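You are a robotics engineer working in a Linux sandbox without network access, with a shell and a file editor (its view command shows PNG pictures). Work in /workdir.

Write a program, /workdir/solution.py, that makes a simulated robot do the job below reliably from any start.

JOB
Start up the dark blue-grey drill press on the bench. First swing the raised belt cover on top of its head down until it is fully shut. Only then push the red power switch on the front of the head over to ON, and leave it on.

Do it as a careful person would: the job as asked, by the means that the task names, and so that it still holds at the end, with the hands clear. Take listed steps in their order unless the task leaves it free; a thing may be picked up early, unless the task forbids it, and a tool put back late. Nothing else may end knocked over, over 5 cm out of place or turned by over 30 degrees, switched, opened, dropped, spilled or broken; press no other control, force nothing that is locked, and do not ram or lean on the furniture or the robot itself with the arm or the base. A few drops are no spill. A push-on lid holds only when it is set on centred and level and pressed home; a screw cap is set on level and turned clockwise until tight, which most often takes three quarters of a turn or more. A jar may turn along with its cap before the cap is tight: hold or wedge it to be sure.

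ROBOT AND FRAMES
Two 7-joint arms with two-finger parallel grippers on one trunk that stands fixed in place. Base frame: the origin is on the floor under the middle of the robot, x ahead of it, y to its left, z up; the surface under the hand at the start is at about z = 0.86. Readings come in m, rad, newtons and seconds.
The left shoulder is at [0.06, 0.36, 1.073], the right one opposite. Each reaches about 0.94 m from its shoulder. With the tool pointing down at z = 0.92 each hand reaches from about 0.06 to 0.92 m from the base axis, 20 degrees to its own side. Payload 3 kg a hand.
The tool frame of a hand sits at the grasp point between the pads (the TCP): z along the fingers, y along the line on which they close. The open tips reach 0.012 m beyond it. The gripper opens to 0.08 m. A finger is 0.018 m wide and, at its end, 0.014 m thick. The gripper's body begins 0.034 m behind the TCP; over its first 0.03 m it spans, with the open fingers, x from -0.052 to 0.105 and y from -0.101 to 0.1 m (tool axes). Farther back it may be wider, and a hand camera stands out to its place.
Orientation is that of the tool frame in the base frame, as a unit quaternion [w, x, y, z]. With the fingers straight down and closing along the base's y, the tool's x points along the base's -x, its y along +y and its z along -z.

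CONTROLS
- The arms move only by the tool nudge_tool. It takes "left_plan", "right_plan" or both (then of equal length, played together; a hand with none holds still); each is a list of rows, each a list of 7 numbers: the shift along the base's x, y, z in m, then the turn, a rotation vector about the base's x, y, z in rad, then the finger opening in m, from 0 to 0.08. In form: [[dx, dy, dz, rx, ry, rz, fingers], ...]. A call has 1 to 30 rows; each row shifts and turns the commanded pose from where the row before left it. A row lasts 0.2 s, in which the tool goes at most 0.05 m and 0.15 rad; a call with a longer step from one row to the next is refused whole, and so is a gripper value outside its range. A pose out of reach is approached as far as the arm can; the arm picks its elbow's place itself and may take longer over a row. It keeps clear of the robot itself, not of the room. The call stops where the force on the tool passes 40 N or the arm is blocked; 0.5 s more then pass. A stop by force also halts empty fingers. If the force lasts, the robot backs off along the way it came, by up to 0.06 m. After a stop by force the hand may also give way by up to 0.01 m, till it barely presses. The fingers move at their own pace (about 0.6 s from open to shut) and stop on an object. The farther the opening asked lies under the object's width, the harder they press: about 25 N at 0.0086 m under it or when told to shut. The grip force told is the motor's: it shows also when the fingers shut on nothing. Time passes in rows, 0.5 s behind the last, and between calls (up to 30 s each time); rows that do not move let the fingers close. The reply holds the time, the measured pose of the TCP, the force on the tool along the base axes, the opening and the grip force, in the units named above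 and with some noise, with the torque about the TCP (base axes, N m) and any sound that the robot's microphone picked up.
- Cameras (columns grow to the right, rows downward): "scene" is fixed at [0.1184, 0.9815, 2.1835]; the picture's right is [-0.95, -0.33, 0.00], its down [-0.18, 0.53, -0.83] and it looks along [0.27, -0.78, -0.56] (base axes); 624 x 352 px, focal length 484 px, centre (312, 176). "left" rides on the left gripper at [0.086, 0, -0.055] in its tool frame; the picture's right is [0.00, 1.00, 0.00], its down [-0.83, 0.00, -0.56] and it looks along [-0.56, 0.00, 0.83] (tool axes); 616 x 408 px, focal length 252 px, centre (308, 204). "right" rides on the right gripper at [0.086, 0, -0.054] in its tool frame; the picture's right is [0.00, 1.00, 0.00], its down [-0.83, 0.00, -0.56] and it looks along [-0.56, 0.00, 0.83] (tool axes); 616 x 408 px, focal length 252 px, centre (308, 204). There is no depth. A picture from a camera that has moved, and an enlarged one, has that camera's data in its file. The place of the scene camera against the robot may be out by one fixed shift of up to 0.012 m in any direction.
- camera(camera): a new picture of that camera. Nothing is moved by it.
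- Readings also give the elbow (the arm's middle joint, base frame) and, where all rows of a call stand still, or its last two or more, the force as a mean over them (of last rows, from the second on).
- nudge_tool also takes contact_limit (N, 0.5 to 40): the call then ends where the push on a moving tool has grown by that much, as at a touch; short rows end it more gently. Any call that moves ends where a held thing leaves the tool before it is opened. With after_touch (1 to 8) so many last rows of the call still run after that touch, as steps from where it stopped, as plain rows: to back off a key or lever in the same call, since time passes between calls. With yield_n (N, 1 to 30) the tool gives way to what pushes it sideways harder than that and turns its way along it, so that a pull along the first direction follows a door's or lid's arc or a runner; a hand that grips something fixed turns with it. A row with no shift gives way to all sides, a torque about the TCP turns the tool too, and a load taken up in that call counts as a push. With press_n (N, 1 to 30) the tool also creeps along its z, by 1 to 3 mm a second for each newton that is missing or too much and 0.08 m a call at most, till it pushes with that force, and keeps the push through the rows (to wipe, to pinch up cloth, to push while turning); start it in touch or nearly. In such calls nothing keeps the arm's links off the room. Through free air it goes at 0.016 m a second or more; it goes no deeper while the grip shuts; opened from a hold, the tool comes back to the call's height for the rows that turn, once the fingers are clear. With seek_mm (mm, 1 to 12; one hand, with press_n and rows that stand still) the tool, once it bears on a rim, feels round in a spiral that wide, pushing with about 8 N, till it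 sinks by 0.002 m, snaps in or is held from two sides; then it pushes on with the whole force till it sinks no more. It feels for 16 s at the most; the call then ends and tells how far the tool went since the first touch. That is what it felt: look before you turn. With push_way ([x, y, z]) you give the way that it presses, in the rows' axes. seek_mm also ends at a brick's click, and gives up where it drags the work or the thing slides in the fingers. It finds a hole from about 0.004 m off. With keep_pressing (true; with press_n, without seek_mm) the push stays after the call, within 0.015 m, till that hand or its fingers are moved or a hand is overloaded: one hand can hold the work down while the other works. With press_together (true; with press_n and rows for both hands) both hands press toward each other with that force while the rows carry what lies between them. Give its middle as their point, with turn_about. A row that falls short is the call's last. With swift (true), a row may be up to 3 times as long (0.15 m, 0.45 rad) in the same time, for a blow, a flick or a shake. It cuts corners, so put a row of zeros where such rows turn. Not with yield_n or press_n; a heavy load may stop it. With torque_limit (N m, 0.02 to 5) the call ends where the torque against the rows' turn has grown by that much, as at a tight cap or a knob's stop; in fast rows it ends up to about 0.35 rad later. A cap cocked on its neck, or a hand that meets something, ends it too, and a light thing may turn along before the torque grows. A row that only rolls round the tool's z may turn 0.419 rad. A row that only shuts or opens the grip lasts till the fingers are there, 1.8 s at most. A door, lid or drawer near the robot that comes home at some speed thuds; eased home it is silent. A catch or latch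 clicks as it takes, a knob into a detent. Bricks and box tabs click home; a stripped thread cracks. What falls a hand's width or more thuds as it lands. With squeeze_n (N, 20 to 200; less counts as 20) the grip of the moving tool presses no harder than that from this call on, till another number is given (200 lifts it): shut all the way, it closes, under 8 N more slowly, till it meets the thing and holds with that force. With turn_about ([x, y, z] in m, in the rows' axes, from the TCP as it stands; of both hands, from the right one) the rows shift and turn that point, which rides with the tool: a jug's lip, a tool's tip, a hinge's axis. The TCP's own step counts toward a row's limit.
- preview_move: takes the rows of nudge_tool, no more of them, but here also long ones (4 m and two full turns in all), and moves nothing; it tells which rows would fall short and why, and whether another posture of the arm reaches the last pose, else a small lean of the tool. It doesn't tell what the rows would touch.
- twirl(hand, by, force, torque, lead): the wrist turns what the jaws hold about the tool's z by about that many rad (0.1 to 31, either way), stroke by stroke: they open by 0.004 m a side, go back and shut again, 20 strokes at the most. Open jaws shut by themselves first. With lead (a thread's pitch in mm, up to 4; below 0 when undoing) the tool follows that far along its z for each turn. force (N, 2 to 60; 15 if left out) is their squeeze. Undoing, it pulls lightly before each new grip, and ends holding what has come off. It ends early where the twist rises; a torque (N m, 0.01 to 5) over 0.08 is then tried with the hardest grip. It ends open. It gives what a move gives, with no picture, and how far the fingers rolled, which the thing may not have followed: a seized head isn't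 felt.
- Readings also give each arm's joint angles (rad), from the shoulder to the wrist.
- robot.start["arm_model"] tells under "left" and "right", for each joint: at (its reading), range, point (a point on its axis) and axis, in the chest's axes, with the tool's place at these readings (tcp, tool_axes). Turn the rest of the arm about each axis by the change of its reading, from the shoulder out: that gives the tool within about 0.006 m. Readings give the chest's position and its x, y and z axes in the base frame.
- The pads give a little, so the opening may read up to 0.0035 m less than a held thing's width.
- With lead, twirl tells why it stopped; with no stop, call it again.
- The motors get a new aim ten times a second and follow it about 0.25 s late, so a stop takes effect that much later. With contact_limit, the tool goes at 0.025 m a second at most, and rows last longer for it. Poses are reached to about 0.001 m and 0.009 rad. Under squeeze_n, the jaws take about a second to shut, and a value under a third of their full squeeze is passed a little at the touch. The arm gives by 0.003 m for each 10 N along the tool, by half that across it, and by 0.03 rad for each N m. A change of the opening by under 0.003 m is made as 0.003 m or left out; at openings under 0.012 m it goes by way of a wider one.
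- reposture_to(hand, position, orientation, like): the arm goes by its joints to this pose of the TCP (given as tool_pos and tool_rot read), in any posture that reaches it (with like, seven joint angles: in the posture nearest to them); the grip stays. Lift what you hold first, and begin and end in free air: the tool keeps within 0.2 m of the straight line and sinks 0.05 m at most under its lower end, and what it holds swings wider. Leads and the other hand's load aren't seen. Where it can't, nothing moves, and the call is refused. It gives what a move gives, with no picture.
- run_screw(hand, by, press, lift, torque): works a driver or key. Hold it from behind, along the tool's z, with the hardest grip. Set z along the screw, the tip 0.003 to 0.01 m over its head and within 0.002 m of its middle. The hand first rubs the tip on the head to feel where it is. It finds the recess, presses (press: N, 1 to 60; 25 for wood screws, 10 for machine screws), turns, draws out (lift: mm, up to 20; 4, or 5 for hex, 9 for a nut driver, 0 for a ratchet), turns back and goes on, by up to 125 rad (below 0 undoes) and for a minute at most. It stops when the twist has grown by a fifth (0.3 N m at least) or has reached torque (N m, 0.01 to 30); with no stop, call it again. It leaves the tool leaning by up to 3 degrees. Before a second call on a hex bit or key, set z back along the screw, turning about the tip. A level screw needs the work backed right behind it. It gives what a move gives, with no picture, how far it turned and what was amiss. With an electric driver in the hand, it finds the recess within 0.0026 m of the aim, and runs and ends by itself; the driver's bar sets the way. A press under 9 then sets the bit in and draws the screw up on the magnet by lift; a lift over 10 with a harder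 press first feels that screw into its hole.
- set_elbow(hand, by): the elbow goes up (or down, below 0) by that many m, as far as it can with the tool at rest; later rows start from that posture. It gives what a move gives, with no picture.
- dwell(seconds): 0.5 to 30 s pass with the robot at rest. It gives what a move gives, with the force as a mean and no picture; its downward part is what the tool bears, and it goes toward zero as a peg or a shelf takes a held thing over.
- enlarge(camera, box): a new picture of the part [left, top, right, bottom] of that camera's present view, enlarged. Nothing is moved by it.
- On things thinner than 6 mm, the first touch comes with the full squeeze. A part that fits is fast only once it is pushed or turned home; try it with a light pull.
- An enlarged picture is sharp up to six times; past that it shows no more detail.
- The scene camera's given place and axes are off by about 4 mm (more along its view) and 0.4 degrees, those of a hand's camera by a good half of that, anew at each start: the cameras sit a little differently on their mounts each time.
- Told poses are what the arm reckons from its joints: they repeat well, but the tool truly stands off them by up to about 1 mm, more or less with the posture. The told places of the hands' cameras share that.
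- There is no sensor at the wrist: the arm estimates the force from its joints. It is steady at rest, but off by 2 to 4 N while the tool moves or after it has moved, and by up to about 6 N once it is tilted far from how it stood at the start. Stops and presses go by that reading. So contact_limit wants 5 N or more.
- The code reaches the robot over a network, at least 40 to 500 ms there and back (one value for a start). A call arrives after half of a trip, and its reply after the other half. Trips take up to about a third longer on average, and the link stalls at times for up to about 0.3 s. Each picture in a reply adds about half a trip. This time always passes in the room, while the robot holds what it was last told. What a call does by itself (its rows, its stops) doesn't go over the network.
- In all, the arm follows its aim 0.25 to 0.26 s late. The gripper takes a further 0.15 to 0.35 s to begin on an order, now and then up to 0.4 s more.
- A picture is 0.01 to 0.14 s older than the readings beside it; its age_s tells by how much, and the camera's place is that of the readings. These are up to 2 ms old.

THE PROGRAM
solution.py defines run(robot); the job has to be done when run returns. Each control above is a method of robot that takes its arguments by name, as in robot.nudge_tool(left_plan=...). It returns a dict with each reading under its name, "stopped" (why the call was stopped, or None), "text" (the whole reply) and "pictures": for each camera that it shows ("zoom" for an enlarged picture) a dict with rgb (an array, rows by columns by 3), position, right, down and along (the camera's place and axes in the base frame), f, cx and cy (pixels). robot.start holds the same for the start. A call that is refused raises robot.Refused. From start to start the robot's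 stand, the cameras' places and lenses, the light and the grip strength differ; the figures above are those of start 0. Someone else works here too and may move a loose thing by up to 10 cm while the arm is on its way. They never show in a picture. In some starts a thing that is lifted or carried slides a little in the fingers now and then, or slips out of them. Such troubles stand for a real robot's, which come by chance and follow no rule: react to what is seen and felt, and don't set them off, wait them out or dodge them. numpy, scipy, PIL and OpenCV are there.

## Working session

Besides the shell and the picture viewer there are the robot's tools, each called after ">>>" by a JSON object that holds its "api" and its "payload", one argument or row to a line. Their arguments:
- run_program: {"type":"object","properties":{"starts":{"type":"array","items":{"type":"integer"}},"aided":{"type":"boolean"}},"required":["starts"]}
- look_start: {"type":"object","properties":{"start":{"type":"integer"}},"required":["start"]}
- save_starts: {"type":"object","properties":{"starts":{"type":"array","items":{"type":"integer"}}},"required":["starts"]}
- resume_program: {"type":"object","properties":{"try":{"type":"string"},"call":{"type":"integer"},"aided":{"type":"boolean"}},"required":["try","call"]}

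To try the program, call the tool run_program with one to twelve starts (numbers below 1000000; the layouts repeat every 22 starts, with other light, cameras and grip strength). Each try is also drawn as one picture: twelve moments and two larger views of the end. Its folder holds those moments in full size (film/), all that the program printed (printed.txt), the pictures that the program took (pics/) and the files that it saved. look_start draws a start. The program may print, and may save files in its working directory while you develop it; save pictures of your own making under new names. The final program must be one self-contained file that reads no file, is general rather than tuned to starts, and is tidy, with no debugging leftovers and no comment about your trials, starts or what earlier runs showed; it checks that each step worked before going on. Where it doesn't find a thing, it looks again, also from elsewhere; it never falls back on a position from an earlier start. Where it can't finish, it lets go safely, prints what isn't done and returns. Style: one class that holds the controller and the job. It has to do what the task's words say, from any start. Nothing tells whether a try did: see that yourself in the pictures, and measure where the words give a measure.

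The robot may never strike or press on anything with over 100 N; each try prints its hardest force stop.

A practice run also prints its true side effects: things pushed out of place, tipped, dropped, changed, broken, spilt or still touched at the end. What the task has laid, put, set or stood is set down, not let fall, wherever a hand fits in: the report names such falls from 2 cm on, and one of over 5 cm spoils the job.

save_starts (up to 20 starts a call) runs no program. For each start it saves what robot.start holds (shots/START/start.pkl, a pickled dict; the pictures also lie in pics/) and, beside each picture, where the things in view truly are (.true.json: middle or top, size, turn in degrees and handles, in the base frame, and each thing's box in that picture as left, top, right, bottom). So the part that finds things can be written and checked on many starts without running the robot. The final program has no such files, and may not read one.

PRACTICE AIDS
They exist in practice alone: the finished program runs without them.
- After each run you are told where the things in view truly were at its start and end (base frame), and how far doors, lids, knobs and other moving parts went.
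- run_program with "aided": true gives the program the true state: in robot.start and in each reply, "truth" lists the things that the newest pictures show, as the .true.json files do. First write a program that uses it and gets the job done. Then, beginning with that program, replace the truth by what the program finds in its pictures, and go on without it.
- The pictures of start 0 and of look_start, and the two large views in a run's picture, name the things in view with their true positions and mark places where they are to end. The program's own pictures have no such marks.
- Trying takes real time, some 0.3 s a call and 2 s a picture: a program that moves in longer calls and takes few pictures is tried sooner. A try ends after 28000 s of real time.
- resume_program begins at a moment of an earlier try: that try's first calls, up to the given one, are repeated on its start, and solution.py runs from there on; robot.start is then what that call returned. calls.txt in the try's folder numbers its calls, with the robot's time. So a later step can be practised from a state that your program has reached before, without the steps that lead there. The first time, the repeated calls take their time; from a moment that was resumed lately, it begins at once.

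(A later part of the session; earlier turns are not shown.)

>>> {"api": "run_program", "payload": {
  "starts": [2],
  "aided": true
}}

```text
start 2: the program crashed; ended at 0 s after 0 calls; force stops 0; side effects: none; picture: runs/003_start2/film.png
truly, at the start (base frame, m): belt cover middle [0.755, -0.033, 1.53], turned to 60.0 degrees (shut 0.0, open 100.0); drill press switch middle [0.57, -0.095, 1.331], turned to -0.0 degrees (shut 0.0, open 50.0); drill press feed lever middle [0.67, -0.181, 1.33], turned to -0.0 degrees (shut 0.0, open 160.0); drill press chuck middle [0.635, -0.095, 1.212], turned to 0.0 degrees (shut 0.0, open 360.0); cup lid middle [0.471, -0.452, 1.032], turned -62.0 degrees; drill vise jaw middle [0.58, -0.095, 1.069], slid to -0.0 (shut 0.0, open 0.028); drill vise screw middle [0.503, -0.095, 1.07], turned to -0.0 degrees (shut 0.0, open 2520.0); table crank middle [0.77, -0.167, 1.068], turned to -0.0 degrees (shut -2160.0, open 720.0); drill press table middle [0.64, -0.095, 1.041], slid to 0.06 (shut 0.0, open 0.08); paper coffee cup middle [0.579, -0.256, 0.941], turned -62.0 degrees; paper coffee cup middle [0.471, -0.452, 0.941], turned -62.0 degrees; tape measure middle [0.539, 0.532, 0.895], turned -50.0 degrees
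truly, at the end (base frame, m): belt cover middle [0.755, -0.033, 1.53], turned to 60.0 degrees (shut 0.0, open 100.0); drill press switch middle [0.57, -0.095, 1.331], turned to -0.0 degrees (shut 0.0, open 50.0); drill press feed lever middle [0.67, -0.181, 1.33], turned to -0.0 degrees (shut 0.0, open 160.0); drill press chuck middle [0.635, -0.095, 1.212], turned to 0.0 degrees (shut 0.0, open 360.0); cup lid middle [0.471, -0.452, 1.032], turned -62.0 degrees; drill vise jaw middle [0.58, -0.095, 1.069], slid to -0.0 (shut 0.0, open 0.028); drill vise screw middle [0.503, -0.095, 1.07], turned to -0.0 degrees (shut 0.0, open 2520.0); table crank middle [0.77, -0.167, 1.068], turned to -0.0 degrees (shut -2160.0, open 720.0); drill press table middle [0.64, -0.095, 1.041], slid to 0.06 (shut 0.0, open 0.08); paper coffee cup middle [0.579, -0.256, 0.941], turned -62.0 degrees; paper coffee cup middle [0.471, -0.452, 0.941], turned -62.0 degrees; tape measure middle [0.539, 0.532, 0.895], turned -50.0 degrees
truly, parts that move: belt cover turns from 0 (shut) to 100 (open) degrees: 60 at the start, 60 to 60 on the way, 60 at the end; drill press switch turns from 0 (shut) to 50 (open) degrees: -0 at the start, -0 to -0 on the way, -0 at the end; drill press feed lever turns from 0 (shut) to 160 (open) degrees: -0 at the start, -0 to -0 on the way, -0 at the end; drill press chuck turns from 0 (shut) to 360 (open) degrees: 0 at the start, 0 to 0 on the way, 0 at the end; drill vise jaw slides from 0 (shut) to 28 (open) mm: -0 at the start, -0 to -0 on the way, -0 at the end; drill vise screw turns from 0 (shut) to 2520 (open) degrees: -0 at the start, -0 to -0 on the way, -0 at the end; table crank turns from -2160 (shut) to 720 (open) degrees: -0 at the start,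 -0 to -0 on the way, -0 at the end; drill press table slides from 0 (shut) to 80 (open) mm: 60 at the start, 60 to 60 on the way, 60 at the end
Traceback (most recent call last):
  File "solution.py", line 20, in run
    r=robot.enlarge(camera='scene',box=T['belt cover']['box'][:2]+[T['belt cover']['box'][2]+40,T['belt cover']['box'][3]+40])
                                       ~~~~~~~~~~~~~~~^^^^^^^
KeyError: 'box'
```

```bash
cd /workdir; sed -i "s/box=T\['belt cover'\].*$/box=[180,130,330,280])/" solution.py; grep enlarge solution.py
```

```text
    r=robot.enlarge(camera='scene',box=[180,130,330,280])
    robot.enlarge(camera='right',box=[208,120,408,320])
```

>>> {"api": "run_program", "payload": {
  "starts": [2],
  "aided": true
}}

```text
start 2: the program ran to its end; ended at 9 s after 14 calls; force stops 0; side effects: none; picture: runs/004_start2/film.png
truly, at the start (base frame, m): belt cover middle [0.755, -0.033, 1.53], turned to 60.0 degrees (shut 0.0, open 100.0); drill press switch middle [0.57, -0.095, 1.331], turned to -0.0 degrees (shut 0.0, open 50.0); drill press feed lever middle [0.67, -0.181, 1.33], turned to -0.0 degrees (shut 0.0, open 160.0); drill press chuck middle [0.635, -0.095, 1.212], turned to 0.0 degrees (shut 0.0, open 360.0); cup lid middle [0.471, -0.452, 1.032], turned -62.0 degrees; drill vise jaw middle [0.58, -0.095, 1.069], slid to -0.0 (shut 0.0, open 0.028); drill vise screw middle [0.503, -0.095, 1.07], turned to -0.0 degrees (shut 0.0, open 2520.0); table crank middle [0.77, -0.167, 1.068], turned to -0.0 degrees (shut -2160.0, open 720.0); drill press table middle [0.64, -0.095, 1.041], slid to 0.06 (shut 0.0, open 0.08); paper coffee cup middle [0.579, -0.256, 0.941], turned -62.0 degrees; paper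 coffee cup middle [0.471, -0.452, 0.941], turned -62.0 degrees; tape measure middle [0.539, 0.532, 0.895], turned -50.0 degrees
truly, at the end (base frame, m): belt cover middle [0.755, -0.033, 1.53], turned to 60.0 degrees (shut 0.0, open 100.0); drill press switch middle [0.57, -0.095, 1.331], turned to -0.0 degrees (shut 0.0, open 50.0); drill press quill middle [0.635, -0.095, 1.303], slid to -0.0 (shut 0.0, open 0.07); drill press feed lever middle [0.67, -0.181, 1.33], turned to -0.0 degrees (shut 0.0, open 160.0); drill press chuck middle [0.635, -0.095, 1.212], turned to 0.0 degrees (shut 0.0, open 360.0); drill vise screw middle [0.503, -0.095, 1.07], turned to -0.0 degrees (shut 0.0, open 2520.0); drill vise jaw middle [0.58, -0.095, 1.069], slid to -0.0 (shut 0.0, open 0.028); drill press table middle [0.64, -0.095, 1.041], slid to 0.06 (shut 0.0, open 0.08); tape measure middle [0.539, 0.532, 0.895], turned -50.0 degrees
truly, parts that move: belt cover turns from 0 (shut) to 100 (open) degrees: 60 at the start, 60 to 60 on the way, 60 at the end; drill press switch turns from 0 (shut) to 50 (open) degrees: -0 at the start, -0 to -0 on the way, -0 at the end; drill press feed lever turns from 0 (shut) to 160 (open) degrees: -0 at the start, -0 to -0 on the way, -0 at the end; drill press chuck turns from 0 (shut) to 360 (open) degrees: 0 at the start, 0 to 0 on the way, 0 at the end; drill vise jaw slides from 0 (shut) to 28 (open) mm: -0 at the start, -0 to -0 on the way, -0 at the end; drill vise screw turns from 0 (shut) to 2520 (open) degrees: -0 at the start, -0 to -0 on the way, -0 at the end; table crank turns from -2160 (shut) to 720 (open) degrees: -0 at the start, -0 to -0 on the way, -0 at the end; drill press table slides from 0 (shut) to 80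 (open) mm: 60 at the start, 60 to 60 on the way, 60 at the end
0.0], [0.0002, 0.0, 1.0]] []
every row is in reach
time: 4.8
left_tool_pos: [0.5731, 0.36, 1.3063]
left_tool_rot: [0.0, 0.0, 1.0, 0.0]
left_ft_force: [1.1, 1.6, -0.2]
left_torque: [-0.21, 0.09, -0.11]
left_gripper_width: 0.0799
left_gripper_force: 0.1
left_joint angles: [-0.01, -0.101, 0.01, 1.58, 0.002, 1.663, 0.0]
left_elbow: [0.1099, 0.36, 1.3959]
right_tool_pos: [0.3789, -0.3002, 1.4205]
right_tool_rot: [0.467, -0.001, 0.884, -0.001]
right_ft_force: [-0.5, 0.8, -1.2]
right_torque: [-0.02, -0.17, 0.04]
right_gripper_width: 0.0799
right_gripper_force: 0.0
right_joint angles: [0.002, -1.117, 0.126, 2.417, 0.021, 0.869, 0.108]
right_elbow: [-0.188, -0.3501, 1.2849]
right joints allow a turn about the tool's z of: [2.618, -4.538]
chest position: [-0.0, -0.0001, 1.073]
chest axes: [[1.0, 0.0, 0.0], [0.0, 1.0, 0.0001], [0.0, -0.0001, 1.0]] []
every row is in reach
time: 6.9
left_tool_pos: [0.573, 0.3598, 1.3064]
left_tool_rot: [0.0, 0.0, 1.0, 0.0]
left_ft_force: [0.9, 1.6, -0.1]
left_torque: [-0.09, 0.01, -0.08]
left_gripper_width: 0.0799
left_gripper_force: 0.1
left_joint angles: [-0.01, -0.101, 0.01, 1.58, 0.002, 1.663, 0.0]
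left_elbow: [0.1099, 0.36, 1.3959]
right_tool_pos: [0.3799, -0.0942, 1.4195]
right_tool_rot: [0.47, 0.0, 0.883, 0.0]
right_ft_force: [-0.2, -0.3, -0.3]
right_torque: [0.12, -0.1, 0.26]
right_gripper_width: 0.0799
right_gripper_force: 0.0
right_joint angles: [-0.089, -0.965, 0.56, 2.199, 0.072, 0.895, 0.466]
right_elbow: [-0.1549, -0.2969, 1.3099]
right joints allow a turn about the tool's z of: [2.269, -4.712]
chest position: [-0.0001, -0.0002, 1.073]
chest axes: [[1.0, 0.0, 0.0001], [0.0, 1.0, 0.0002], [-0.0001, -0.0002, 1.0]] []
every row is in reach
time: 8.6
left_tool_pos: [0.5729, 0.3599, 1.3065]
left_tool_rot: [0.0, 0.0, 1.0, 0.0]
left_ft_force: [0.7, 1.9, 0.9]
left_torque: [-0.23, 0.06, -0.06]
left_gripper_width: 0.0799
left_gripper_force: 0.0
left_joint angles: [-0.01, -0.101, 0.01, 1.58, 0.002, 1.663, 0.0]
left_elbow: [0.1099, 0.36, 1.3959]
right_tool_pos: [0.4199, -0.096, 1.4204]
right_tool_rot: [0.609, -0.003, 0.793, 0.001]
right_ft_force: [-0.6, 2.4, -0.6]
right_torque: [0.04, -0.1, -0.11]
right_gripper_width: 0.0799
right_gripper_force: 0.1
right_joint angles: [-0.215, -1.016, 0.639, 2.382, 0.014, 0.401, 0.536]
right_elbow: [-0.158, -0.2621, 1.2958]
right joints allow a turn about the tool's z of: [2.269, -4.887]
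chest position: [-0.0001, 0.0, 1.073]
chest axes: [[1.0, 0.0, 0.0001], [0.0, 1.0, 0.0], [-0.0001, 0.0, 1.0]] []
```

```bash
cd /workdir; ls runs/004_start2 runs/004_start2/pics; head -c 2500 runs/004_start2/printed.txt; cat runs/004_start2/calls.txt
cat > dev/sheet.py <<'EOF'
import sys
from PIL import Image
def sheet(files,out,cols=2,scale=1.0):
    ims=[Image.open(f).convert('RGB') for f in files]
    ims=[i.resize((int(i.width*scale),int(i.height*scale)),Image.LANCZOS) for i in ims]
    w=max(i.width for i in ims);h=max(i.height for i in ims)
    W=Image.new('RGB',(w*cols,h*((len(ims)+cols-1)//cols)))
    for k,i in enumerate(ims): W.paste(i,((k%cols)*w,(k//cols)*h))
    W.save(out)
if __name__=='__main__':
    sheet(sys.argv[4:],sys.argv[1],int(sys.argv[2]),float(sys.argv[3]))
EOF
python3 dev/sheet.py pics/a.png 3 1 $(ls runs/004_start2/pics/*.png | grep -v 000_)
```

```text
runs/004_start2:
calls.txt
film
film.png
pics
printed.txt
solution.py

runs/004_start2/pics:
000_left.json
000_left.png
000_right.json
000_right.png
000_scene.json
000_scene.png
001_zoom.json
001_zoom.png
006_right.json
006_right.png
010_right.json
010_right.png
011_zoom.json
011_zoom.png
014_right.json
014_right.png
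015_scene.json
015_scene.png
2.35 times; it has an f, cx and cy of its own {'position': array([0.3225, 0.5245, 2.2294]), 'right': array([-0.9658, -0.2594,  0.    ]), 'down': array([-0.185 ,  0.6885, -0.7013]), 'along': array([ 0.1819, -0.6773, -0.7129]), 'f': 1134.7, 'cx': 445.8, 'cy': 107.9, 'age_s': 0.074}
every row is in reach
time: 2.3
left_tool_pos: [0.5734, 0.3601, 1.3062]
left_tool_rot: [0.0, 0.0, 1.0, 0.0]
left_ft_force: [0.0, 2.3, 0.2]
left_torque: [-0.17, -0.1, 0.0]
left_gripper_width: 0.0799
left_gripper_force: 0.0
left_joint angles: [-0.01, -0.101, 0.01, 1.58, 0.002, 1.663, 0.0]
left_elbow: [0.1099, 0.36, 1.3959]
right_tool_pos: [0.3607, -0.3601, 1.33]
right_tool_rot: [0.001, 0.0, 1.0, -0.001]
right_ft_force: [-1.3, -0.2, -0.4]
right_torque: [0.05, -0.19, 0.01]
right_gripper_width: 0.0799
right_gripper_force: 0.1
right_joint angles: [0.0, -0.707, 0.0, 2.042, 0.0, 1.805, -0.002]
right_elbow: [-0.0818, -0.36, 1.3669]
right joints allow a turn about the tool's z of: [4.189, -5.76]
chest position: [0.0002, 0.0, 1.073]
chest axes: [[1.0, -0.0001, -0.0002], [0.0001, 1.0, 0.0], [0.0002, 0.0, 1.0]] []
every row is in reach
time: 4.8
left_tool_pos: [0.5731, 0.36, 1.3063]
left_tool_rot: [0.0, 0.0, 1.0, 0.0]
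left_ft_force: [1.1, 1.6, -0.2]
left_torque: [-0.21, 0.09, -0.11]
left_gripper_width: 0.0799
left_gripper_force: 0.1
left_joint angles: [-0.01, -0.101, 0.01, 1.58, 0.002, 1.663, 0.0]
left_elbow: [0.1099, 0.36, 1.3959]
right_tool_pos: [0.3789, -0.3002, 1.4205]
right_tool_rot: [0.467, -0.001, 0.884, -0.001]
right_ft_force: [-0.5, 0.8, -1.2]
right_torque: [-0.02, -0.17, 0.04]
right_gripper_width: 0.0799
right_gripper_force: 0.0
right_joint angles: [0.002, -1.117, 0.126, 2.417, 0.021, 0.869, 0.108]
right_elbow: [-0.188, -0.3501, 1.2849]
right joints allow a turn about the tool's z of: [2.618, -4.538]
chest position: [-0.0, -0.0001, 1.073]
chest axes: [[1.0, 0.0, 0.0], [0.0, 1.0, 0.0001], [0.0, -0.0001, 1.0]] []
every row is in reach
time: 6.9
left_tool_pos: [0.573, 0.3598, 1.3064]
left_tool_rot: [0.0, 0.0, 1.0, 0.0]
left_ft_force: [0.9, 1.6, -0.1]
left_torque: [-0.09, 0.01, -0.08]
left_gripper_width: 0.0799
left_gripper_force: 0.1
left_joint angles: [-0.01, -0.101, 0.01, 1.58, 0.002, 1.663, 0.0]
left_elbow: [0.1099, 0.36, 1.3959]
right_tool_pos: [0.3799, -0.0942, 1.4195]
right_tool_rot: [0.47, 0.0, 0.883, 0.0]
right_ft_force: [-0.2, -0.3, -0.3]
right_torque: [0.12, -0.1, 0.26]
right_gripper_width: 0.0799
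right_gripper_force: 0.0
right_joint angles: [-0.089, -0.965, 0.56, 2.199, 0.0721 0.1 s enlarge
2 0.2 s preview_move
3 2.3 s nudge_tool
4 2.4 s preview_move
5 4.8 s nudge_tool
6 4.9 s camera
7 5.1 s preview_move
8 6.9 s nudge_tool
9 7.0 s camera
10 7.2 s enlarge
11 7.4 s preview_move
12 8.6 s nudge_tool
13 8.7 s camera
14 8.9 s camera
```

View /workdir/pics/a.png

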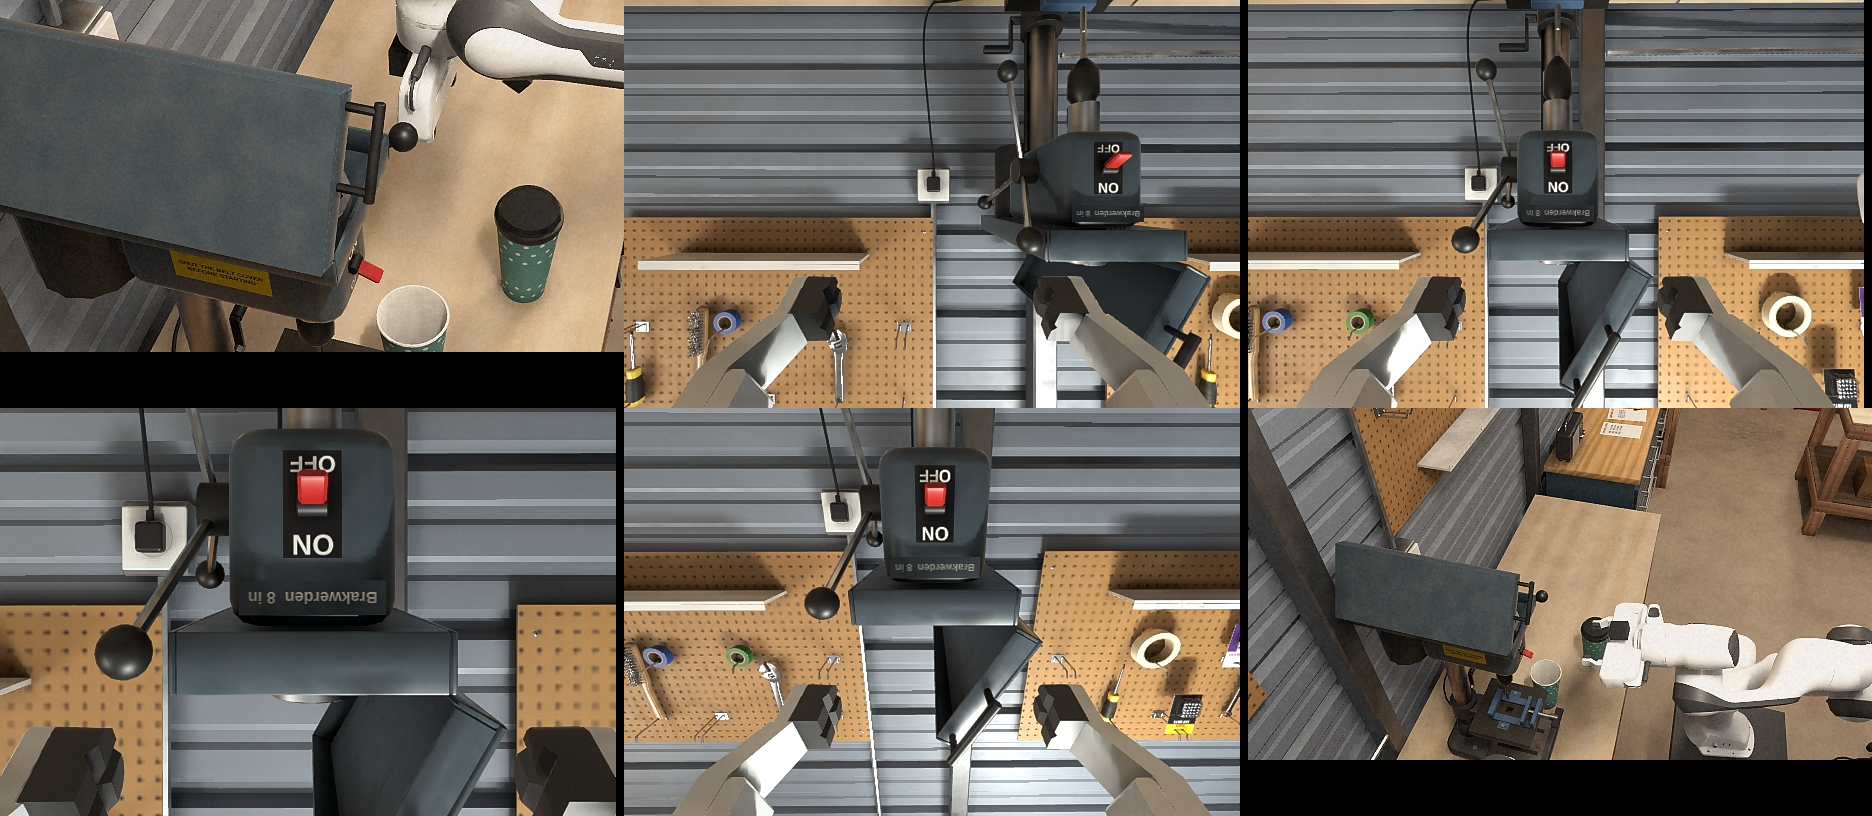

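```bash
cd /workdir; cat > solution.py <<'EOF'
import numpy as np
from scipy.spatial.transform import Rotation as Rot

def quat2R(q): return Rot.from_quat([q[1],q[2],q[3],q[0]]).as_matrix()
def rv(v): return Rot.from_rotvec(v).as_matrix()

def run(robot):
    st = dict(robot.start)
    side='right'
    log=open('log.txt','w')
    def show(tag,r):
        st.update(r)
        extra=[l for l in r['text'].split('\n') if not l.startswith(('left','right','chest','time'))]
        T={t['name']:t.get('now') for t in r.get('truth',[])}
        print(tag,r['time'],r['right_tool_pos'],r['right_ft_force'],r['right_torque'],r['right_gripper_width'],r['right_gripper_force'],r['right_joint angles'],r['stopped'],extra,T.get('belt cover'),T.get('drill press switch'),file=log,flush=True)
    def go(p, R, w=0.08, **kw):
        p0=np.array(st[side+'_tool_pos']); R0=quat2R(st[side+'_tool_rot'])
        d=np.array(p)-p0; v=Rot.from_matrix(R@R0.T).as_rotvec()
        n=int(max(np.linalg.norm(d)/0.035,np.linalg.norm(v)/0.12))+1
        rows=[list(d/n)+list(v/n)+[w]]*n+[[0]*6+[w]]
        show('go',robot.nudge_tool(**{side+'_plan':rows},**kw))
    T={t['name']:t for t in robot.start['truth']}
    sw=np.array(T['drill press switch']['pivot'])
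    piv=np.array(T['belt cover']['pivot']); h=np.array(T['belt cover']['handles'][0])
    R0=rv([0,np.pi,0])
    go([0.36,-0.36,1.33],R0)
    R=rv([0,-np.radians(56),0])@R0
    def pics(box):
        robot.camera(camera='right'); robot.enlarge(camera='right',box=box)
    def aim(p):
        c=robot.camera(camera='right')['pictures']['right']
        return c
    def zoom(c,p,half):
        d=np.array(p)-c['position']; z=d@c['along']
        u=c['cx']+c['f']*(d@c['right'])/z; v=c['cy']+c['f']*(d@c['down'])/z
        a=half*c['f']/z; b=a*408/616
        robot.enlarge(camera='right',box=[int(max(u-a,0)),int(max(v-b,0)),int(min(u+a,616)),int(min(v+b,408))])
    for dy,dz,yaw in [(-0.16,0.22,0.35),(0,0.24,0),(0.16,0.22,-0.35),(0.16,0.12,-0.5),(0.0,0.12,0),(-0.16,0.12,0.5)]:
        go([sw[0]-0.17,sw[1]+dy,sw[2]+dz],rv([0,0,yaw])@R)
        c=aim(sw); zoom(c,sw+[0,0.03,0.17],0.17); zoom(c,sw,0.07)
    H=rv([0,-np.pi/2,0])@R0
    go(h+[-0.1,-0.05,0],rv([np.radians(30),0,0])@H,0.05)
    go(h+[-0.06,0,0],rv([np.radians(30),0,0])@H,0.05)
    robot.camera(camera='right')
    go(h,rv([np.radians(30),0,0])@H,0.05,contact_limit=10)
    robot.camera(camera='right')
    show('grip',robot.nudge_tool(right_plan=[[0]*7],squeeze_n=30))
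    show('dwell',robot.dwell(seconds=0.5))
    for k in range(7):
        a=np.radians(10 if k<5 else 5)
        about=piv-np.array(st['right_tool_pos']); about[0]=0
        show('arc',robot.nudge_tool(right_plan=[[0,0,0,a/4,0,0,0]]*4+[[0]*7]*2,turn_about=list(about)))
        if k in(2,): robot.camera(camera='right')
    for k in range(2):
        show('dn',robot.nudge_tool(right_plan=[[0,0,-0.002,0,0,0,0]]+[[0]*7]*2))
    robot.camera(camera='right')
    show('open',robot.nudge_tool(right_plan=[[0]*6+[0.05]]))
    go(np.array(st['right_tool_pos'])+[-0.08,0,0],quat2R(st['right_tool_rot']),0.05)
    show('pic',robot.camera(camera='right'))
    for dy,dz,yaw in [(0.0,0.16,0),(-0.16,0.12,0.5)]:
        go([sw[0]-0.17,sw[1]+dy,sw[2]+dz],rv([0,0,yaw])@R)
        c=aim(sw); zoom(c,sw+[0,0.03,0.12],0.17); zoom(c,sw,0.07)
    go(sw+[-0.08,0,-0.04],H,0.0)
    robot.camera(camera='right')
    go(sw+[-0.012-0.017,0,-0.04],H,0.0,contact_limit=8)
    for k in range(12):
        show('up',robot.nudge_tool(right_plan=[[0,0,0.003,0,0,0,0]]+[[0]*7]*2))
        show('pic',robot.camera(camera='right'))
        if np.linalg.norm(st['right_ft_force'])>15: break
    go(np.array(st['right_tool_pos'])+[-0.06,0,-0.01],H,0.0)
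    for dy,dz,yaw in [(0.0,0.12,0),(-0.16,0.12,0.5)]:
        go([sw[0]-0.17,sw[1]+dy,sw[2]+dz],rv([0,0,yaw])@R)
        c=aim(sw); zoom(c,sw,0.07)
EOF
```

```text
(no output)
```

>>> {"api": "run_program", "payload": {
  "starts": [2],
  "aided": true
}}

```text
start 2: the program crashed; ended at 47 s after 46 calls; force stops 0; side effects: none; picture: runs/005_start2/film.png
truly, at the start (base frame, m): belt cover middle [0.755, -0.033, 1.53], turned to 60.0 degrees (shut 0.0, open 100.0); drill press switch middle [0.57, -0.095, 1.331], turned to -0.0 degrees (shut 0.0, open 50.0); drill press feed lever middle [0.67, -0.181, 1.33], turned to -0.0 degrees (shut 0.0, open 160.0); drill press chuck middle [0.635, -0.095, 1.212], turned to 0.0 degrees (shut 0.0, open 360.0); cup lid middle [0.471, -0.452, 1.032], turned -62.0 degrees; drill vise jaw middle [0.58, -0.095, 1.069], slid to -0.0 (shut 0.0, open 0.028); drill vise screw middle [0.503, -0.095, 1.07], turned to -0.0 degrees (shut 0.0, open 2520.0); table crank middle [0.77, -0.167, 1.068], turned to -0.0 degrees (shut -2160.0, open 720.0); drill press table middle [0.64, -0.095, 1.041], slid to 0.06 (shut 0.0, open 0.08); paper coffee cup middle [0.579, -0.256, 0.941], turned -62.0 degrees; paper coffee cup middle [0.471, -0.452, 0.941], turned -62.0 degrees; tape measure middle [0.539, 0.532, 0.895], turned -50.0 degrees
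truly, at the end (base frame, m): belt cover middle [0.755, -0.096, 1.47], turned to -0.0 degrees (shut 0.0, open 100.0); drill press switch middle [0.57, -0.095, 1.331], turned to -0.0 degrees (shut 0.0, open 50.0); drill press quill middle [0.635, -0.095, 1.303], slid to -0.0 (shut 0.0, open 0.07); drill press feed lever middle [0.67, -0.181, 1.33], turned to -0.0 degrees (shut 0.0, open 160.0); drill press chuck middle [0.635, -0.095, 1.212], turned to 0.0 degrees (shut 0.0, open 360.0); drill vise screw middle [0.503, -0.095, 1.07], turned to -0.0 degrees (shut 0.0, open 2520.0); drill vise jaw middle [0.58, -0.095, 1.069], slid to -0.0 (shut 0.0, open 0.028); tape measure middle [0.539, 0.532, 0.895], turned -50.0 degrees
truly, parts that move: belt cover turns from 0 (shut) to 100 (open) degrees: 60 at the start, -0 to 60 on the way, -0 at the end; drill press switch turns from 0 (shut) to 50 (open) degrees: -0 at the start, -0 to -0 on the way, -0 at the end; drill press feed lever turns from 0 (shut) to 160 (open) degrees: -0 at the start, -0 to -0 on the way, -0 at the end; drill press chuck turns from 0 (shut) to 360 (open) degrees: 0 at the start, 0 to 0 on the way, 0 at the end; drill vise jaw slides from 0 (shut) to 28 (open) mm: -0 at the start, -0 to -0 on the way, -0 at the end; drill vise screw turns from 0 (shut) to 2520 (open) degrees: -0 at the start, -0 to -0 on the way, -0 at the end; table crank turns from -2160 (shut) to 720 (open) degrees: -0 at the start, -0 to -0 on the way, -0 at the end; drill press table slides from 0 (shut) to 80 (open) mm: 60 at the start, 60 to 60 on the way, 60 at the end
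Traceback (most recent call last):
  File "solution.py", line 59, in run
    show('pic',robot.camera(camera='right'))
    ~~~~^^^^^^^^^^^^^^^^^^^^^^^^^^^^^^^^^^^^
  File "solution.py", line 15, in show
    print(tag,r['time'],r['right_tool_pos'],r['right_ft_force'],r['right_torque'],r['right_gripper_width'],r['right_gripper_force'],r['right_joint angles'],r['stopped'],extra,T.get('belt cover'),T.get('drill press switch'),file=log,flush=True)
              ~^^^^^^^^
KeyError: 'time'
```

```bash
cd /workdir; cut -c1-260 runs/005_start2/log.txt | tail -16; ls runs/005_start2/pics/*.png | xargs -n1 basename | tr '\n' ' '; cd runs/005_start2/pics; python3 /workdir/dev/sheet.py /workdir/pics/a.png 3 1 $(ls *.png | grep -v 000_ | head -9); python3 /workdir/dev/sheet.py /workdir/pics/b.png 3 1 $(ls *.png | grep -v 000_ | tail -n +10 | head -9)
```

```text
go 20.4 [0.442, -0.1068, 1.5505] [1.2, 2.4, -0.5] [0.11, 0.08, -0.11] 0.0499 0.1 [-0.426, -0.935, 0.635, 2.138, 0.038, 0.253, 0.988] None [] 60.0 -0.0
go 21.6 [0.4821, -0.0569, 1.5493] [0.9, 2.8, -1.3] [0.08, -0.12, -0.12] 0.0499 0.0 [-0.597, -0.864, 0.796, 1.99, 0.028, 0.262, 1.075] None [] 60.0 -0.0
go 25.0 [0.5415, -0.058, 1.5504] [0.6, 1.5, 0.3] [0.06, 0.03, 0.08] 0.0499 0.0 [-0.761, -0.745, 0.911, 1.874, 0.002, 0.209, 1.091] None [] 60.0 -0.0
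grip 27.5 [0.5412, -0.0575, 1.5506] [0.3, 1.1, 0.0] [0.33, -0.14, -0.03] 0.0094 30.4 [-0.756, -0.742, 0.909, 1.869, 0.002, 0.222, 1.086] None [] 59.8 -0.0
dwell 28.6 [0.5412, -0.0575, 1.5506] [0.2, 1.0, 0.2] [0.04, 0.12, 0.14] 0.0094 30.0 [-0.756, -0.742, 0.909, 1.869, 0.002, 0.222, 1.087] None [] 59.8 -0.0
arc 30.4 [0.5412, -0.0741, 1.5418] [-2.5, 3.2, -0.1] [0.16, -0.11, 0.02] 0.0094 30.2 [-0.74, -0.759, 0.888, 1.93, 0.077, 0.176, 1.182] None [] 50.3 -0.0
arc 32.2 [0.5413, -0.0901, 1.5295] [-2.2, 3.3, 1.4] [0.0, 0.32, 0.18] 0.0094 30.5 [-0.724, -0.777, 0.873, 1.997, 0.159, 0.129, 1.279] None [] 40.1 -0.0
arc 34.0 [0.5414, -0.1035, 1.5147] [-1.8, 2.4, 0.0] [0.32, 0.04, -0.07] 0.0096 30.6 [-0.712, -0.794, 0.867, 2.056, 0.241, 0.091, 1.377] None [] 30.2 -0.0
arc 36.0 [0.5415, -0.114, 1.498] [-2.0, 4.8, 0.6] [0.21, 0.1, -0.26] 0.0096 30.9 [-0.698, -0.806, 0.869, 2.115, 0.328, 0.047, 1.475] None [] 20.1 -0.0
arc 37.9 [0.5415, -0.1217, 1.4794] [-0.6, 4.4, 0.0] [-0.05, 0.07, 0.11] 0.0096 30.1 [-0.689, -0.819, 0.885, 2.171, 0.417, -0.005, 1.576] None [] 10.1 -0.0
arc 39.7 [0.5415, -0.1243, 1.4696] [0.1, 4.9, 0.8] [-0.05, 0.1, 0.04] 0.0096 30.4 [-0.686, -0.822, 0.897, 2.196, 0.463, -0.026, 1.628] None [] 5.1 -0.0
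arc 41.5 [0.5414, -0.126, 1.4599] [-2.7, 3.8, 0.0] [0.27, 0.09, -0.13] 0.0096 30.8 [-0.682, -0.826, 0.911, 2.218, 0.51, -0.047, 1.679] None ['heard: thud'] 0.1 -0.0
dn 42.7 [0.5415, -0.1261, 1.4597] [-1.1, 2.1, 2.4] [0.21, -0.03, 0.25] 0.0096 30.4 [-0.682, -0.826, 0.911, 2.218, 0.51, -0.047, 1.679] None [] -0.0 -0.0
dn 44.0 [0.5415, -0.1261, 1.4597] [0.0, 2.6, 8.6] [-0.07, 0.06, 0.23] 0.0096 30.6 [-0.684, -0.826, 0.911, 2.218, 0.51, -0.051, 1.679] None [] -0.0 -0.0
open 45.8 [0.5415, -0.1261, 1.4596] [0.6, 2.7, 0.1] [0.03, 0.05, 0.04] 0.0494 0.1 [-0.682, -0.826, 0.911, 2.218, 0.511, -0.051, 1.679] None [] -0.0 -0.0
go 47.2 [0.4611, -0.1267, 1.456] [0.4, 2.2, 0.5] [0.13, 0.19, -0.1] 0.0494 0.1 [-0.508, -1.045, 0.791, 2.377, 0.555, 0.065, 1.677] None [] -0.0 -0.0
000_left.png 000_right.png 000_scene.png 003_right.png 004_zoom.png 006_zoom.png 008_right.png 009_zoom.png 010_zoom.png 012_right.png 013_zoom.png 014_zoom.png 017_right.png 018_zoom.png 019_zoom.png 021_right.png 022_zoom.png 023_zoom.png 026_right.png 027_zoom.png 028_zoom.png 031_right.png 034_right.png 041_right.png 050_right.png 054_right.png 
```

View /workdir/pics/a.png

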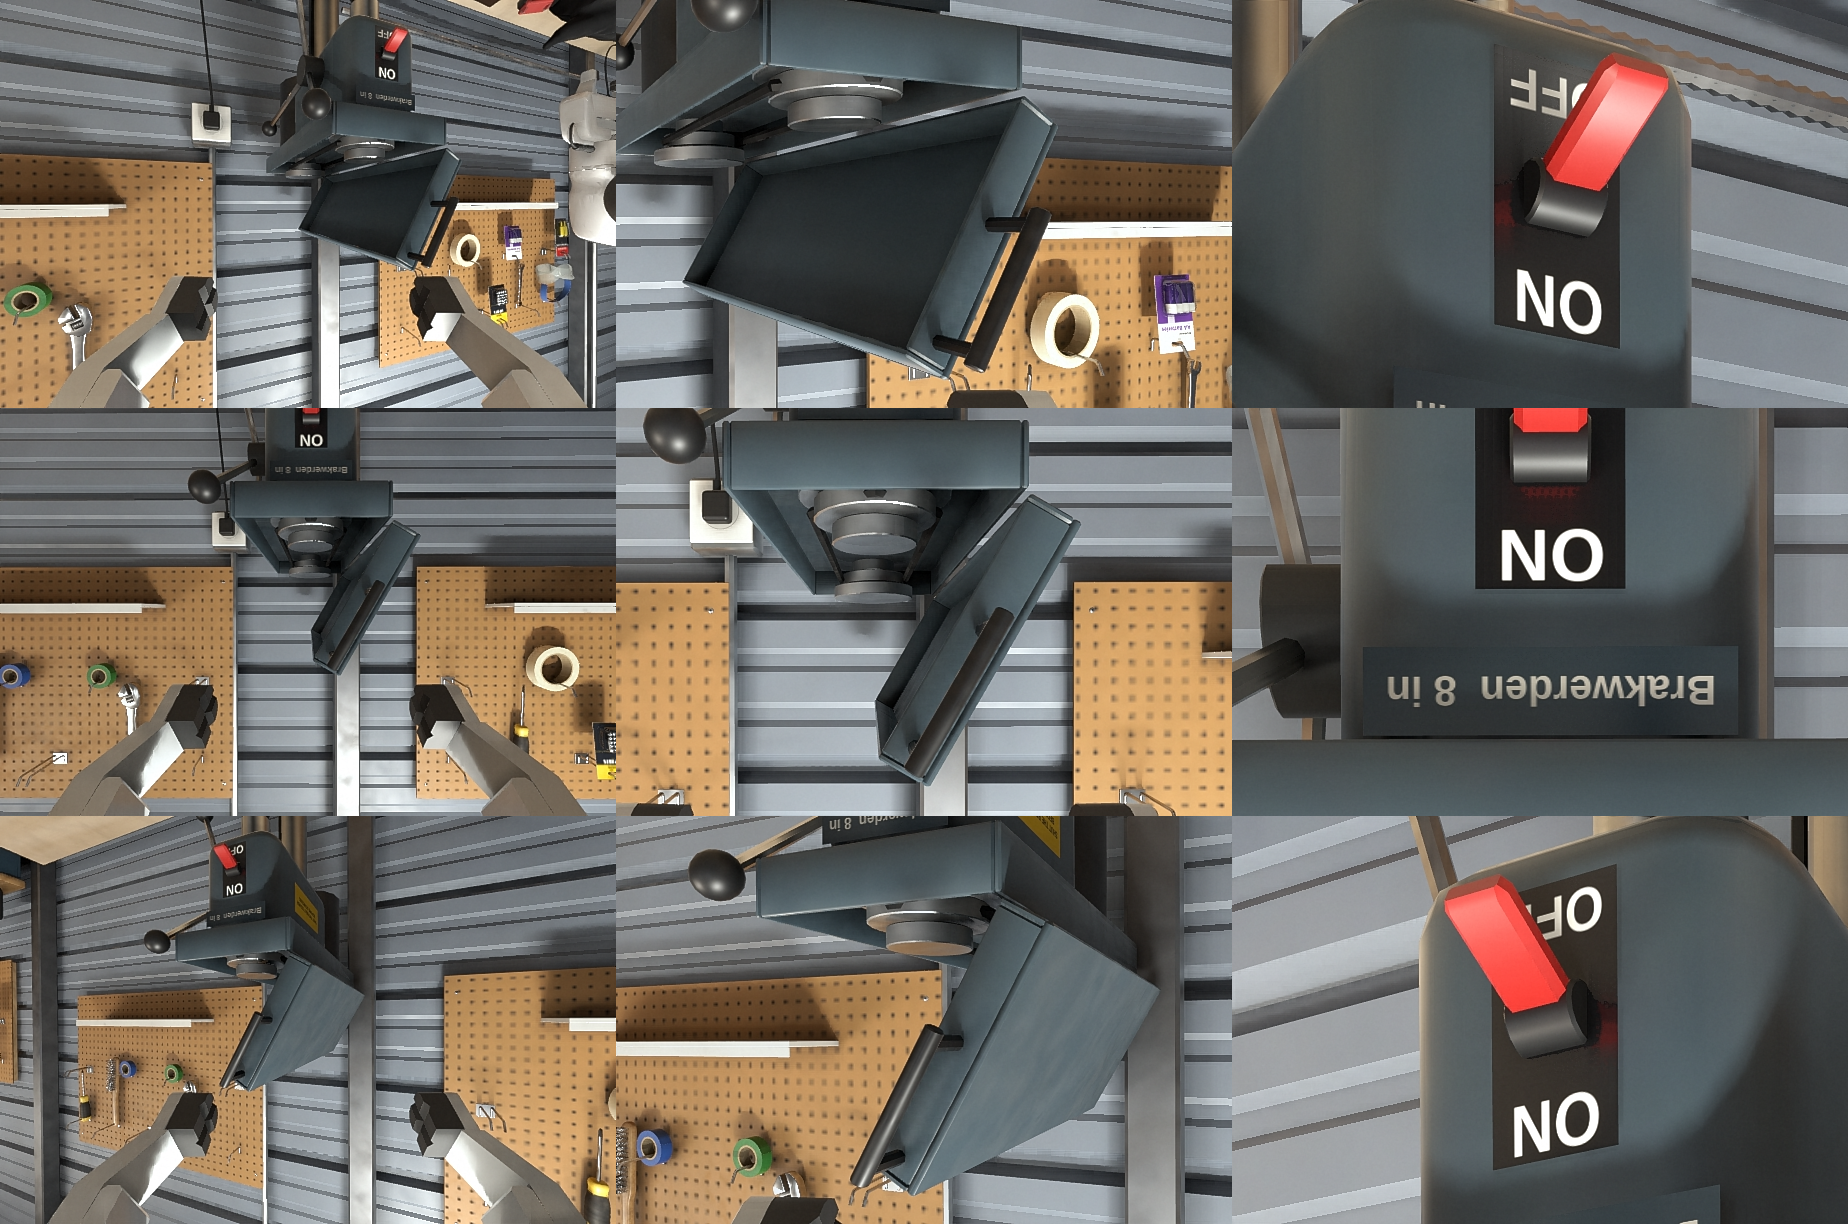

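View /workdir/pics/b.png

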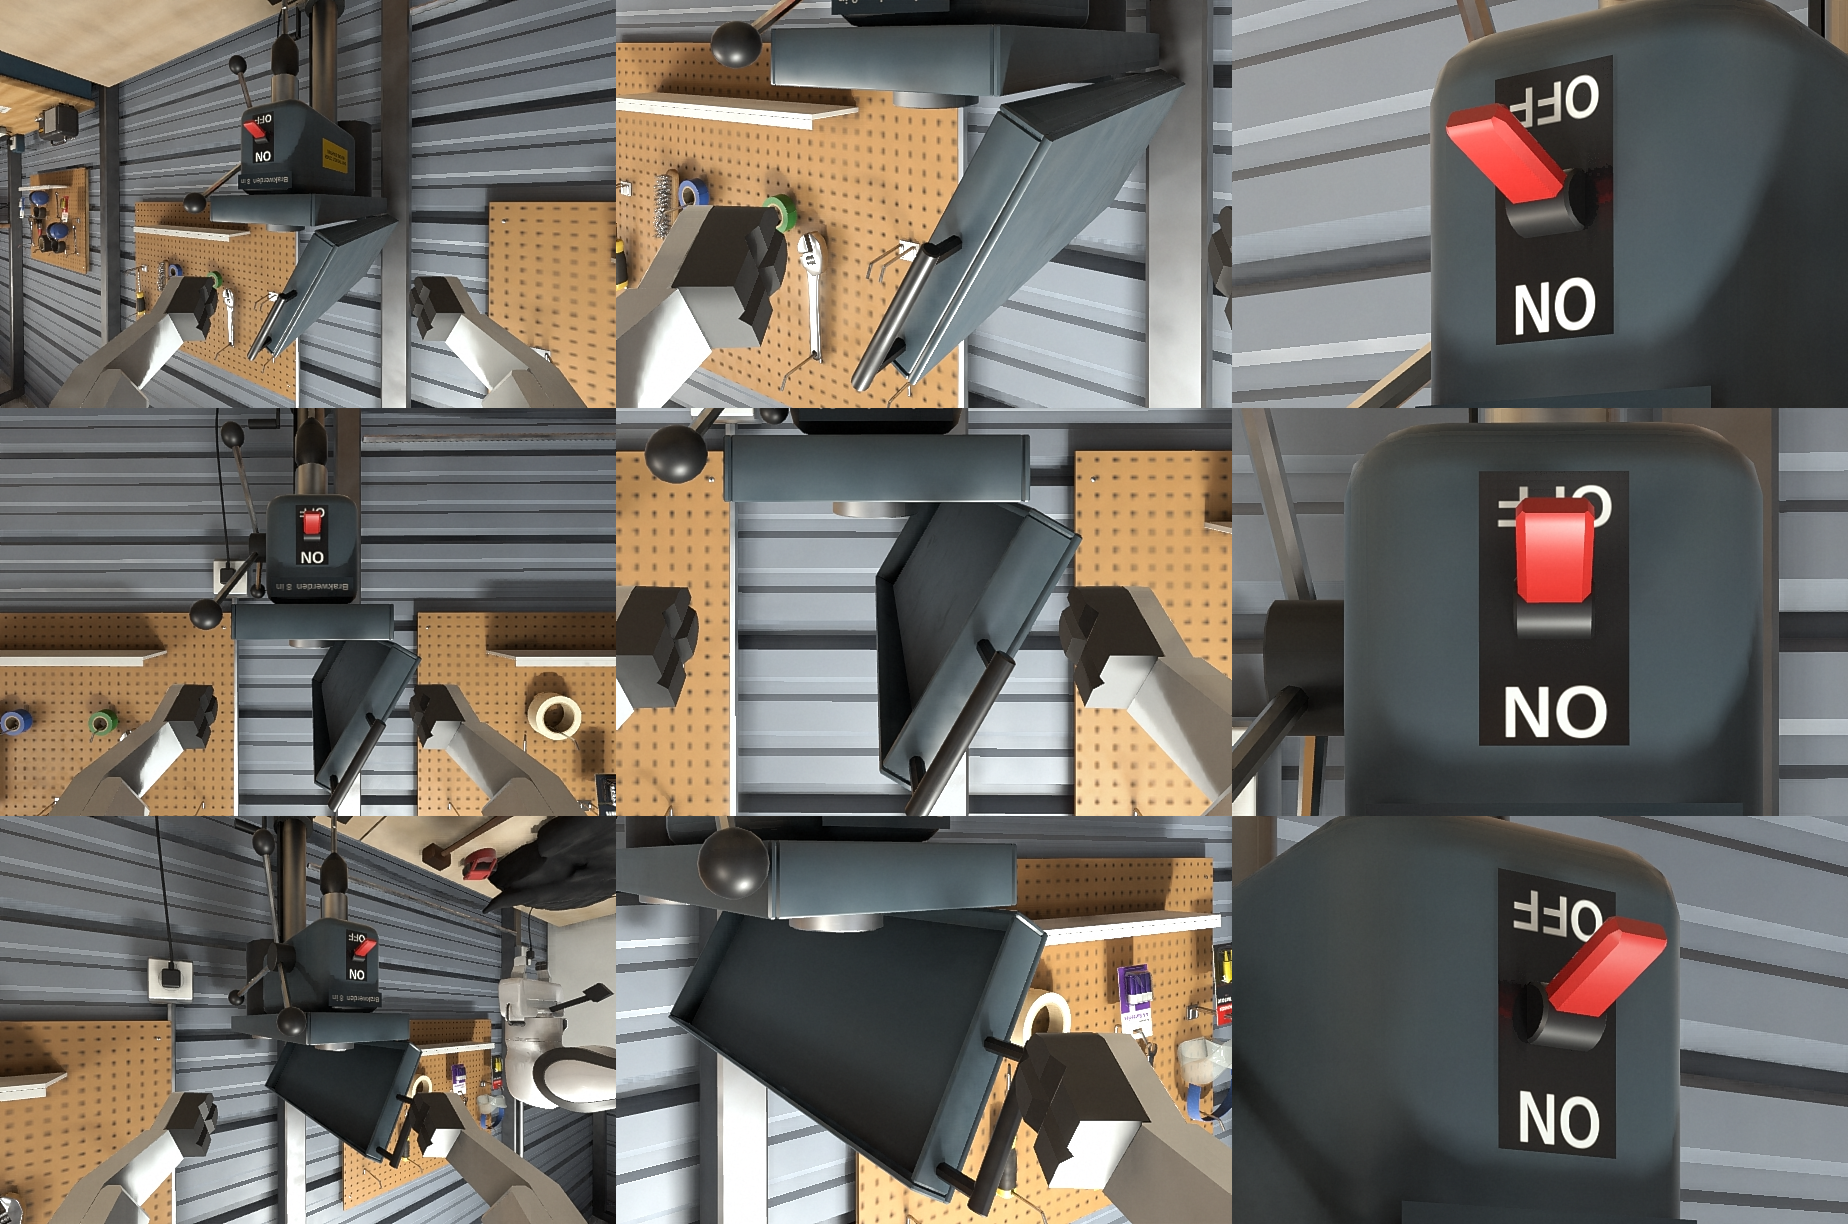

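```bash
cd /workdir; cat > dev/util.py <<'EOF'
import json,numpy as np,cv2
from PIL import Image
def load(path):
    c=json.load(open(path+'.json'))
    for k in('position','right','down','along'): c[k]=np.array(c[k])
    c['rgb']=np.array(Image.open(path+'.png').convert('RGB'))
    return c
def ray(c,uv):
    d=c['along']+c['right']*(uv[0]-c['cx'])/c['f']+c['down']*(uv[1]-c['cy'])/c['f']
    return d/np.linalg.norm(d)
def proj(c,P):
    d=np.atleast_2d(P)-c['position']; z=d@c['along']
    return np.stack([c['cx']+c['f']*(d@c['right'])/z,c['cy']+c['f']*(d@c['down'])/z],-1)
def tri(obs):
    A=np.zeros((3,3));b=np.zeros(3)
    for c,uv in obs:
        d=ray(c,uv);M=np.eye(3)-np.outer(d,d);A+=M;b+=M@c['position']
    P=np.linalg.solve(A,b)
    return P,[round(float(np.linalg.norm(proj(c,P)[0]-uv)),1) for c,uv in obs]
EOF
cat > dev/m1.py <<'EOF'
from util import *
np.set_printoptions(precision=4,suppress=True)
C={n:load(f'/workdir/runs/005_start2/pics/{n:03d}_zoom') for n in(4,9,13,18,22,27,6,10,14,19,23,28)}
sw=np.array([0.585,-0.095,1.338]);piv=np.array([0.585,-0.013,1.446])
pts={
'tray bot R':{9:(108,13),22:(108,28),13:(141,57),27:(156,25),18:(156,30)},
'tray bot L':{9:(412,13),22:(413,28),13:(384,6),4:(404,28),27:(401,29),18:(384,26)},
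'tray top R':{9:(108,81),22:(108,93),13:(141,100),4:(147,66),27:(156,102),18:(156,82)},
'tray top L':{9:(412,81),22:(413,93),13:(385,77),4:(404,88),27:(401,91),18:(384,91)},
'c in hinge':{4:(410,97),9:(416,87),13:(387,80)},
'c out hinge':{4:(441,124),9:(464,114),13:(436,108),22:(466,129)},
'c out free':{4:(336,377),9:(311,378),13:(298,378)},
'c in free':{4:(300,351),9:(264,350),13:(261,360)},
'c bar0':{4:(424,213),9:(388,205),13:(318,213),22:(388,250),18:(315,249)},
'c bar1':{4:(360,364),9:(296,362),13:(244,368),18:(243,386)},
'c in free back':{4:(68,283),27:(53,201),9:(261,294)},
'c out hinge back':{13:(543,175),18:(568,84)},
'plate top R':{6:(262,324),10:(244,180),14:(261,353),19:(265,345),23:(247,337),28:(267,331)},
'plate top L':{6:(388,348),10:(393,180),14:(386,329),19:(383,334),23:(397,337),28:(384,342)},
'plate bot R':{6:(262,44),19:(263,71),23:(247,63),28:(266,53)},
'plate bot L':{14:(385,49),19:(381,55),23:(397,63),28:(383,71)},
'paddle tip':{6:(408,66),14:(243,72),19:(244,113),23:(323,96),28:(409,112)},
}
a=np.radians(60);Rx=np.array([[1,0,0],[0,np.cos(a),-np.sin(a)],[0,np.sin(a),np.cos(a)]])
for k,o in pts.items():
    P,e=tri([(C[n],np.array(uv)+0.5) for n,uv in o.items()])
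    print(k,P-sw,e, Rx@(P-piv) if k.startswith('c ') else '')
EOF
cd dev; python3 m1.py; cat ../runs/005_start2/pics/004_zoom.json
```

```text
tray bot R [-0.0137 -0.0762  0.0741] [5.1, 3.0, 11.8, 5.7, 2.4] 
tray bot L [-0.0154  0.0829  0.0723] [1.8, 0.6, 2.7, 1.8, 2.8, 2.0] 
tray top R [-0.0141 -0.0756  0.1066] [2.5, 2.0, 0.5, 1.3, 2.3, 2.8] 
tray top L [-0.015   0.0831  0.1063] [2.4, 0.6, 4.1, 2.8, 4.0, 5.2] 
c in hinge [-0.0166  0.0846  0.1104] [1.4, 1.8, 0.7] [-0.0166 -0.0008  0.0035]
c out hinge [-0.016   0.1097  0.1246] [2.2, 1.0, 2.2, 0.9] [-0.016  -0.0006  0.0323]
c out free [-0.0165  0.0321  0.2614] [3.2, 4.8, 3.0] [-0.0165 -0.1579  0.0335]
c in free [-0.0166  0.0088  0.2489] [7.1, 7.2, 9.0] [-0.0166 -0.1587  0.007 ]
c bar0 [-0.0437  0.0624  0.1751] [2.2, 1.3, 0.4, 1.8, 2.3] [-0.0437 -0.0679  0.0166]
c bar1 [-0.0445  0.0211  0.2482] [3.3, 4.0, 3.0, 1.3] [-0.0445 -0.1518  0.0174]
c in free back [0.3666 0.0099 0.2492] [0.2, 0.5, 0.4] [ 0.3666 -0.1583  0.0082]
c out hinge back [0.373  0.1091 0.1258] [0.2, 0.3] [ 0.373  -0.0018  0.0324]
plate top R [-0.0008 -0.0138  0.0303] [4.6, 2.4, 3.9, 4.6, 2.0, 3.9] 
plate top L [-0.0011  0.0201  0.0303] [5.3, 2.7, 5.8, 5.0, 1.6, 4.0] 
plate bot R [-0.0007 -0.0138 -0.0325] [3.0, 2.7, 4.1, 2.3] 
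plate bot L [-0.0006  0.0199 -0.0319] [6.7, 4.5, 0.9, 9.6] 
paddle tip [-0.0273  0.0032 -0.0137] [7.0, 7.6, 5.4, 3.4, 5.0] 
{"position": [0.3276, -0.2878, 1.5174], "right": [-0.3432, 0.9393, -0.0009], "down": [-0.0045, -0.0007, 1.0], "along": [0.9393, 0.3432, 0.0045], "f": 577.1, "cx": 89.3, "cy": 224.6, "age_s": 0.042}
```

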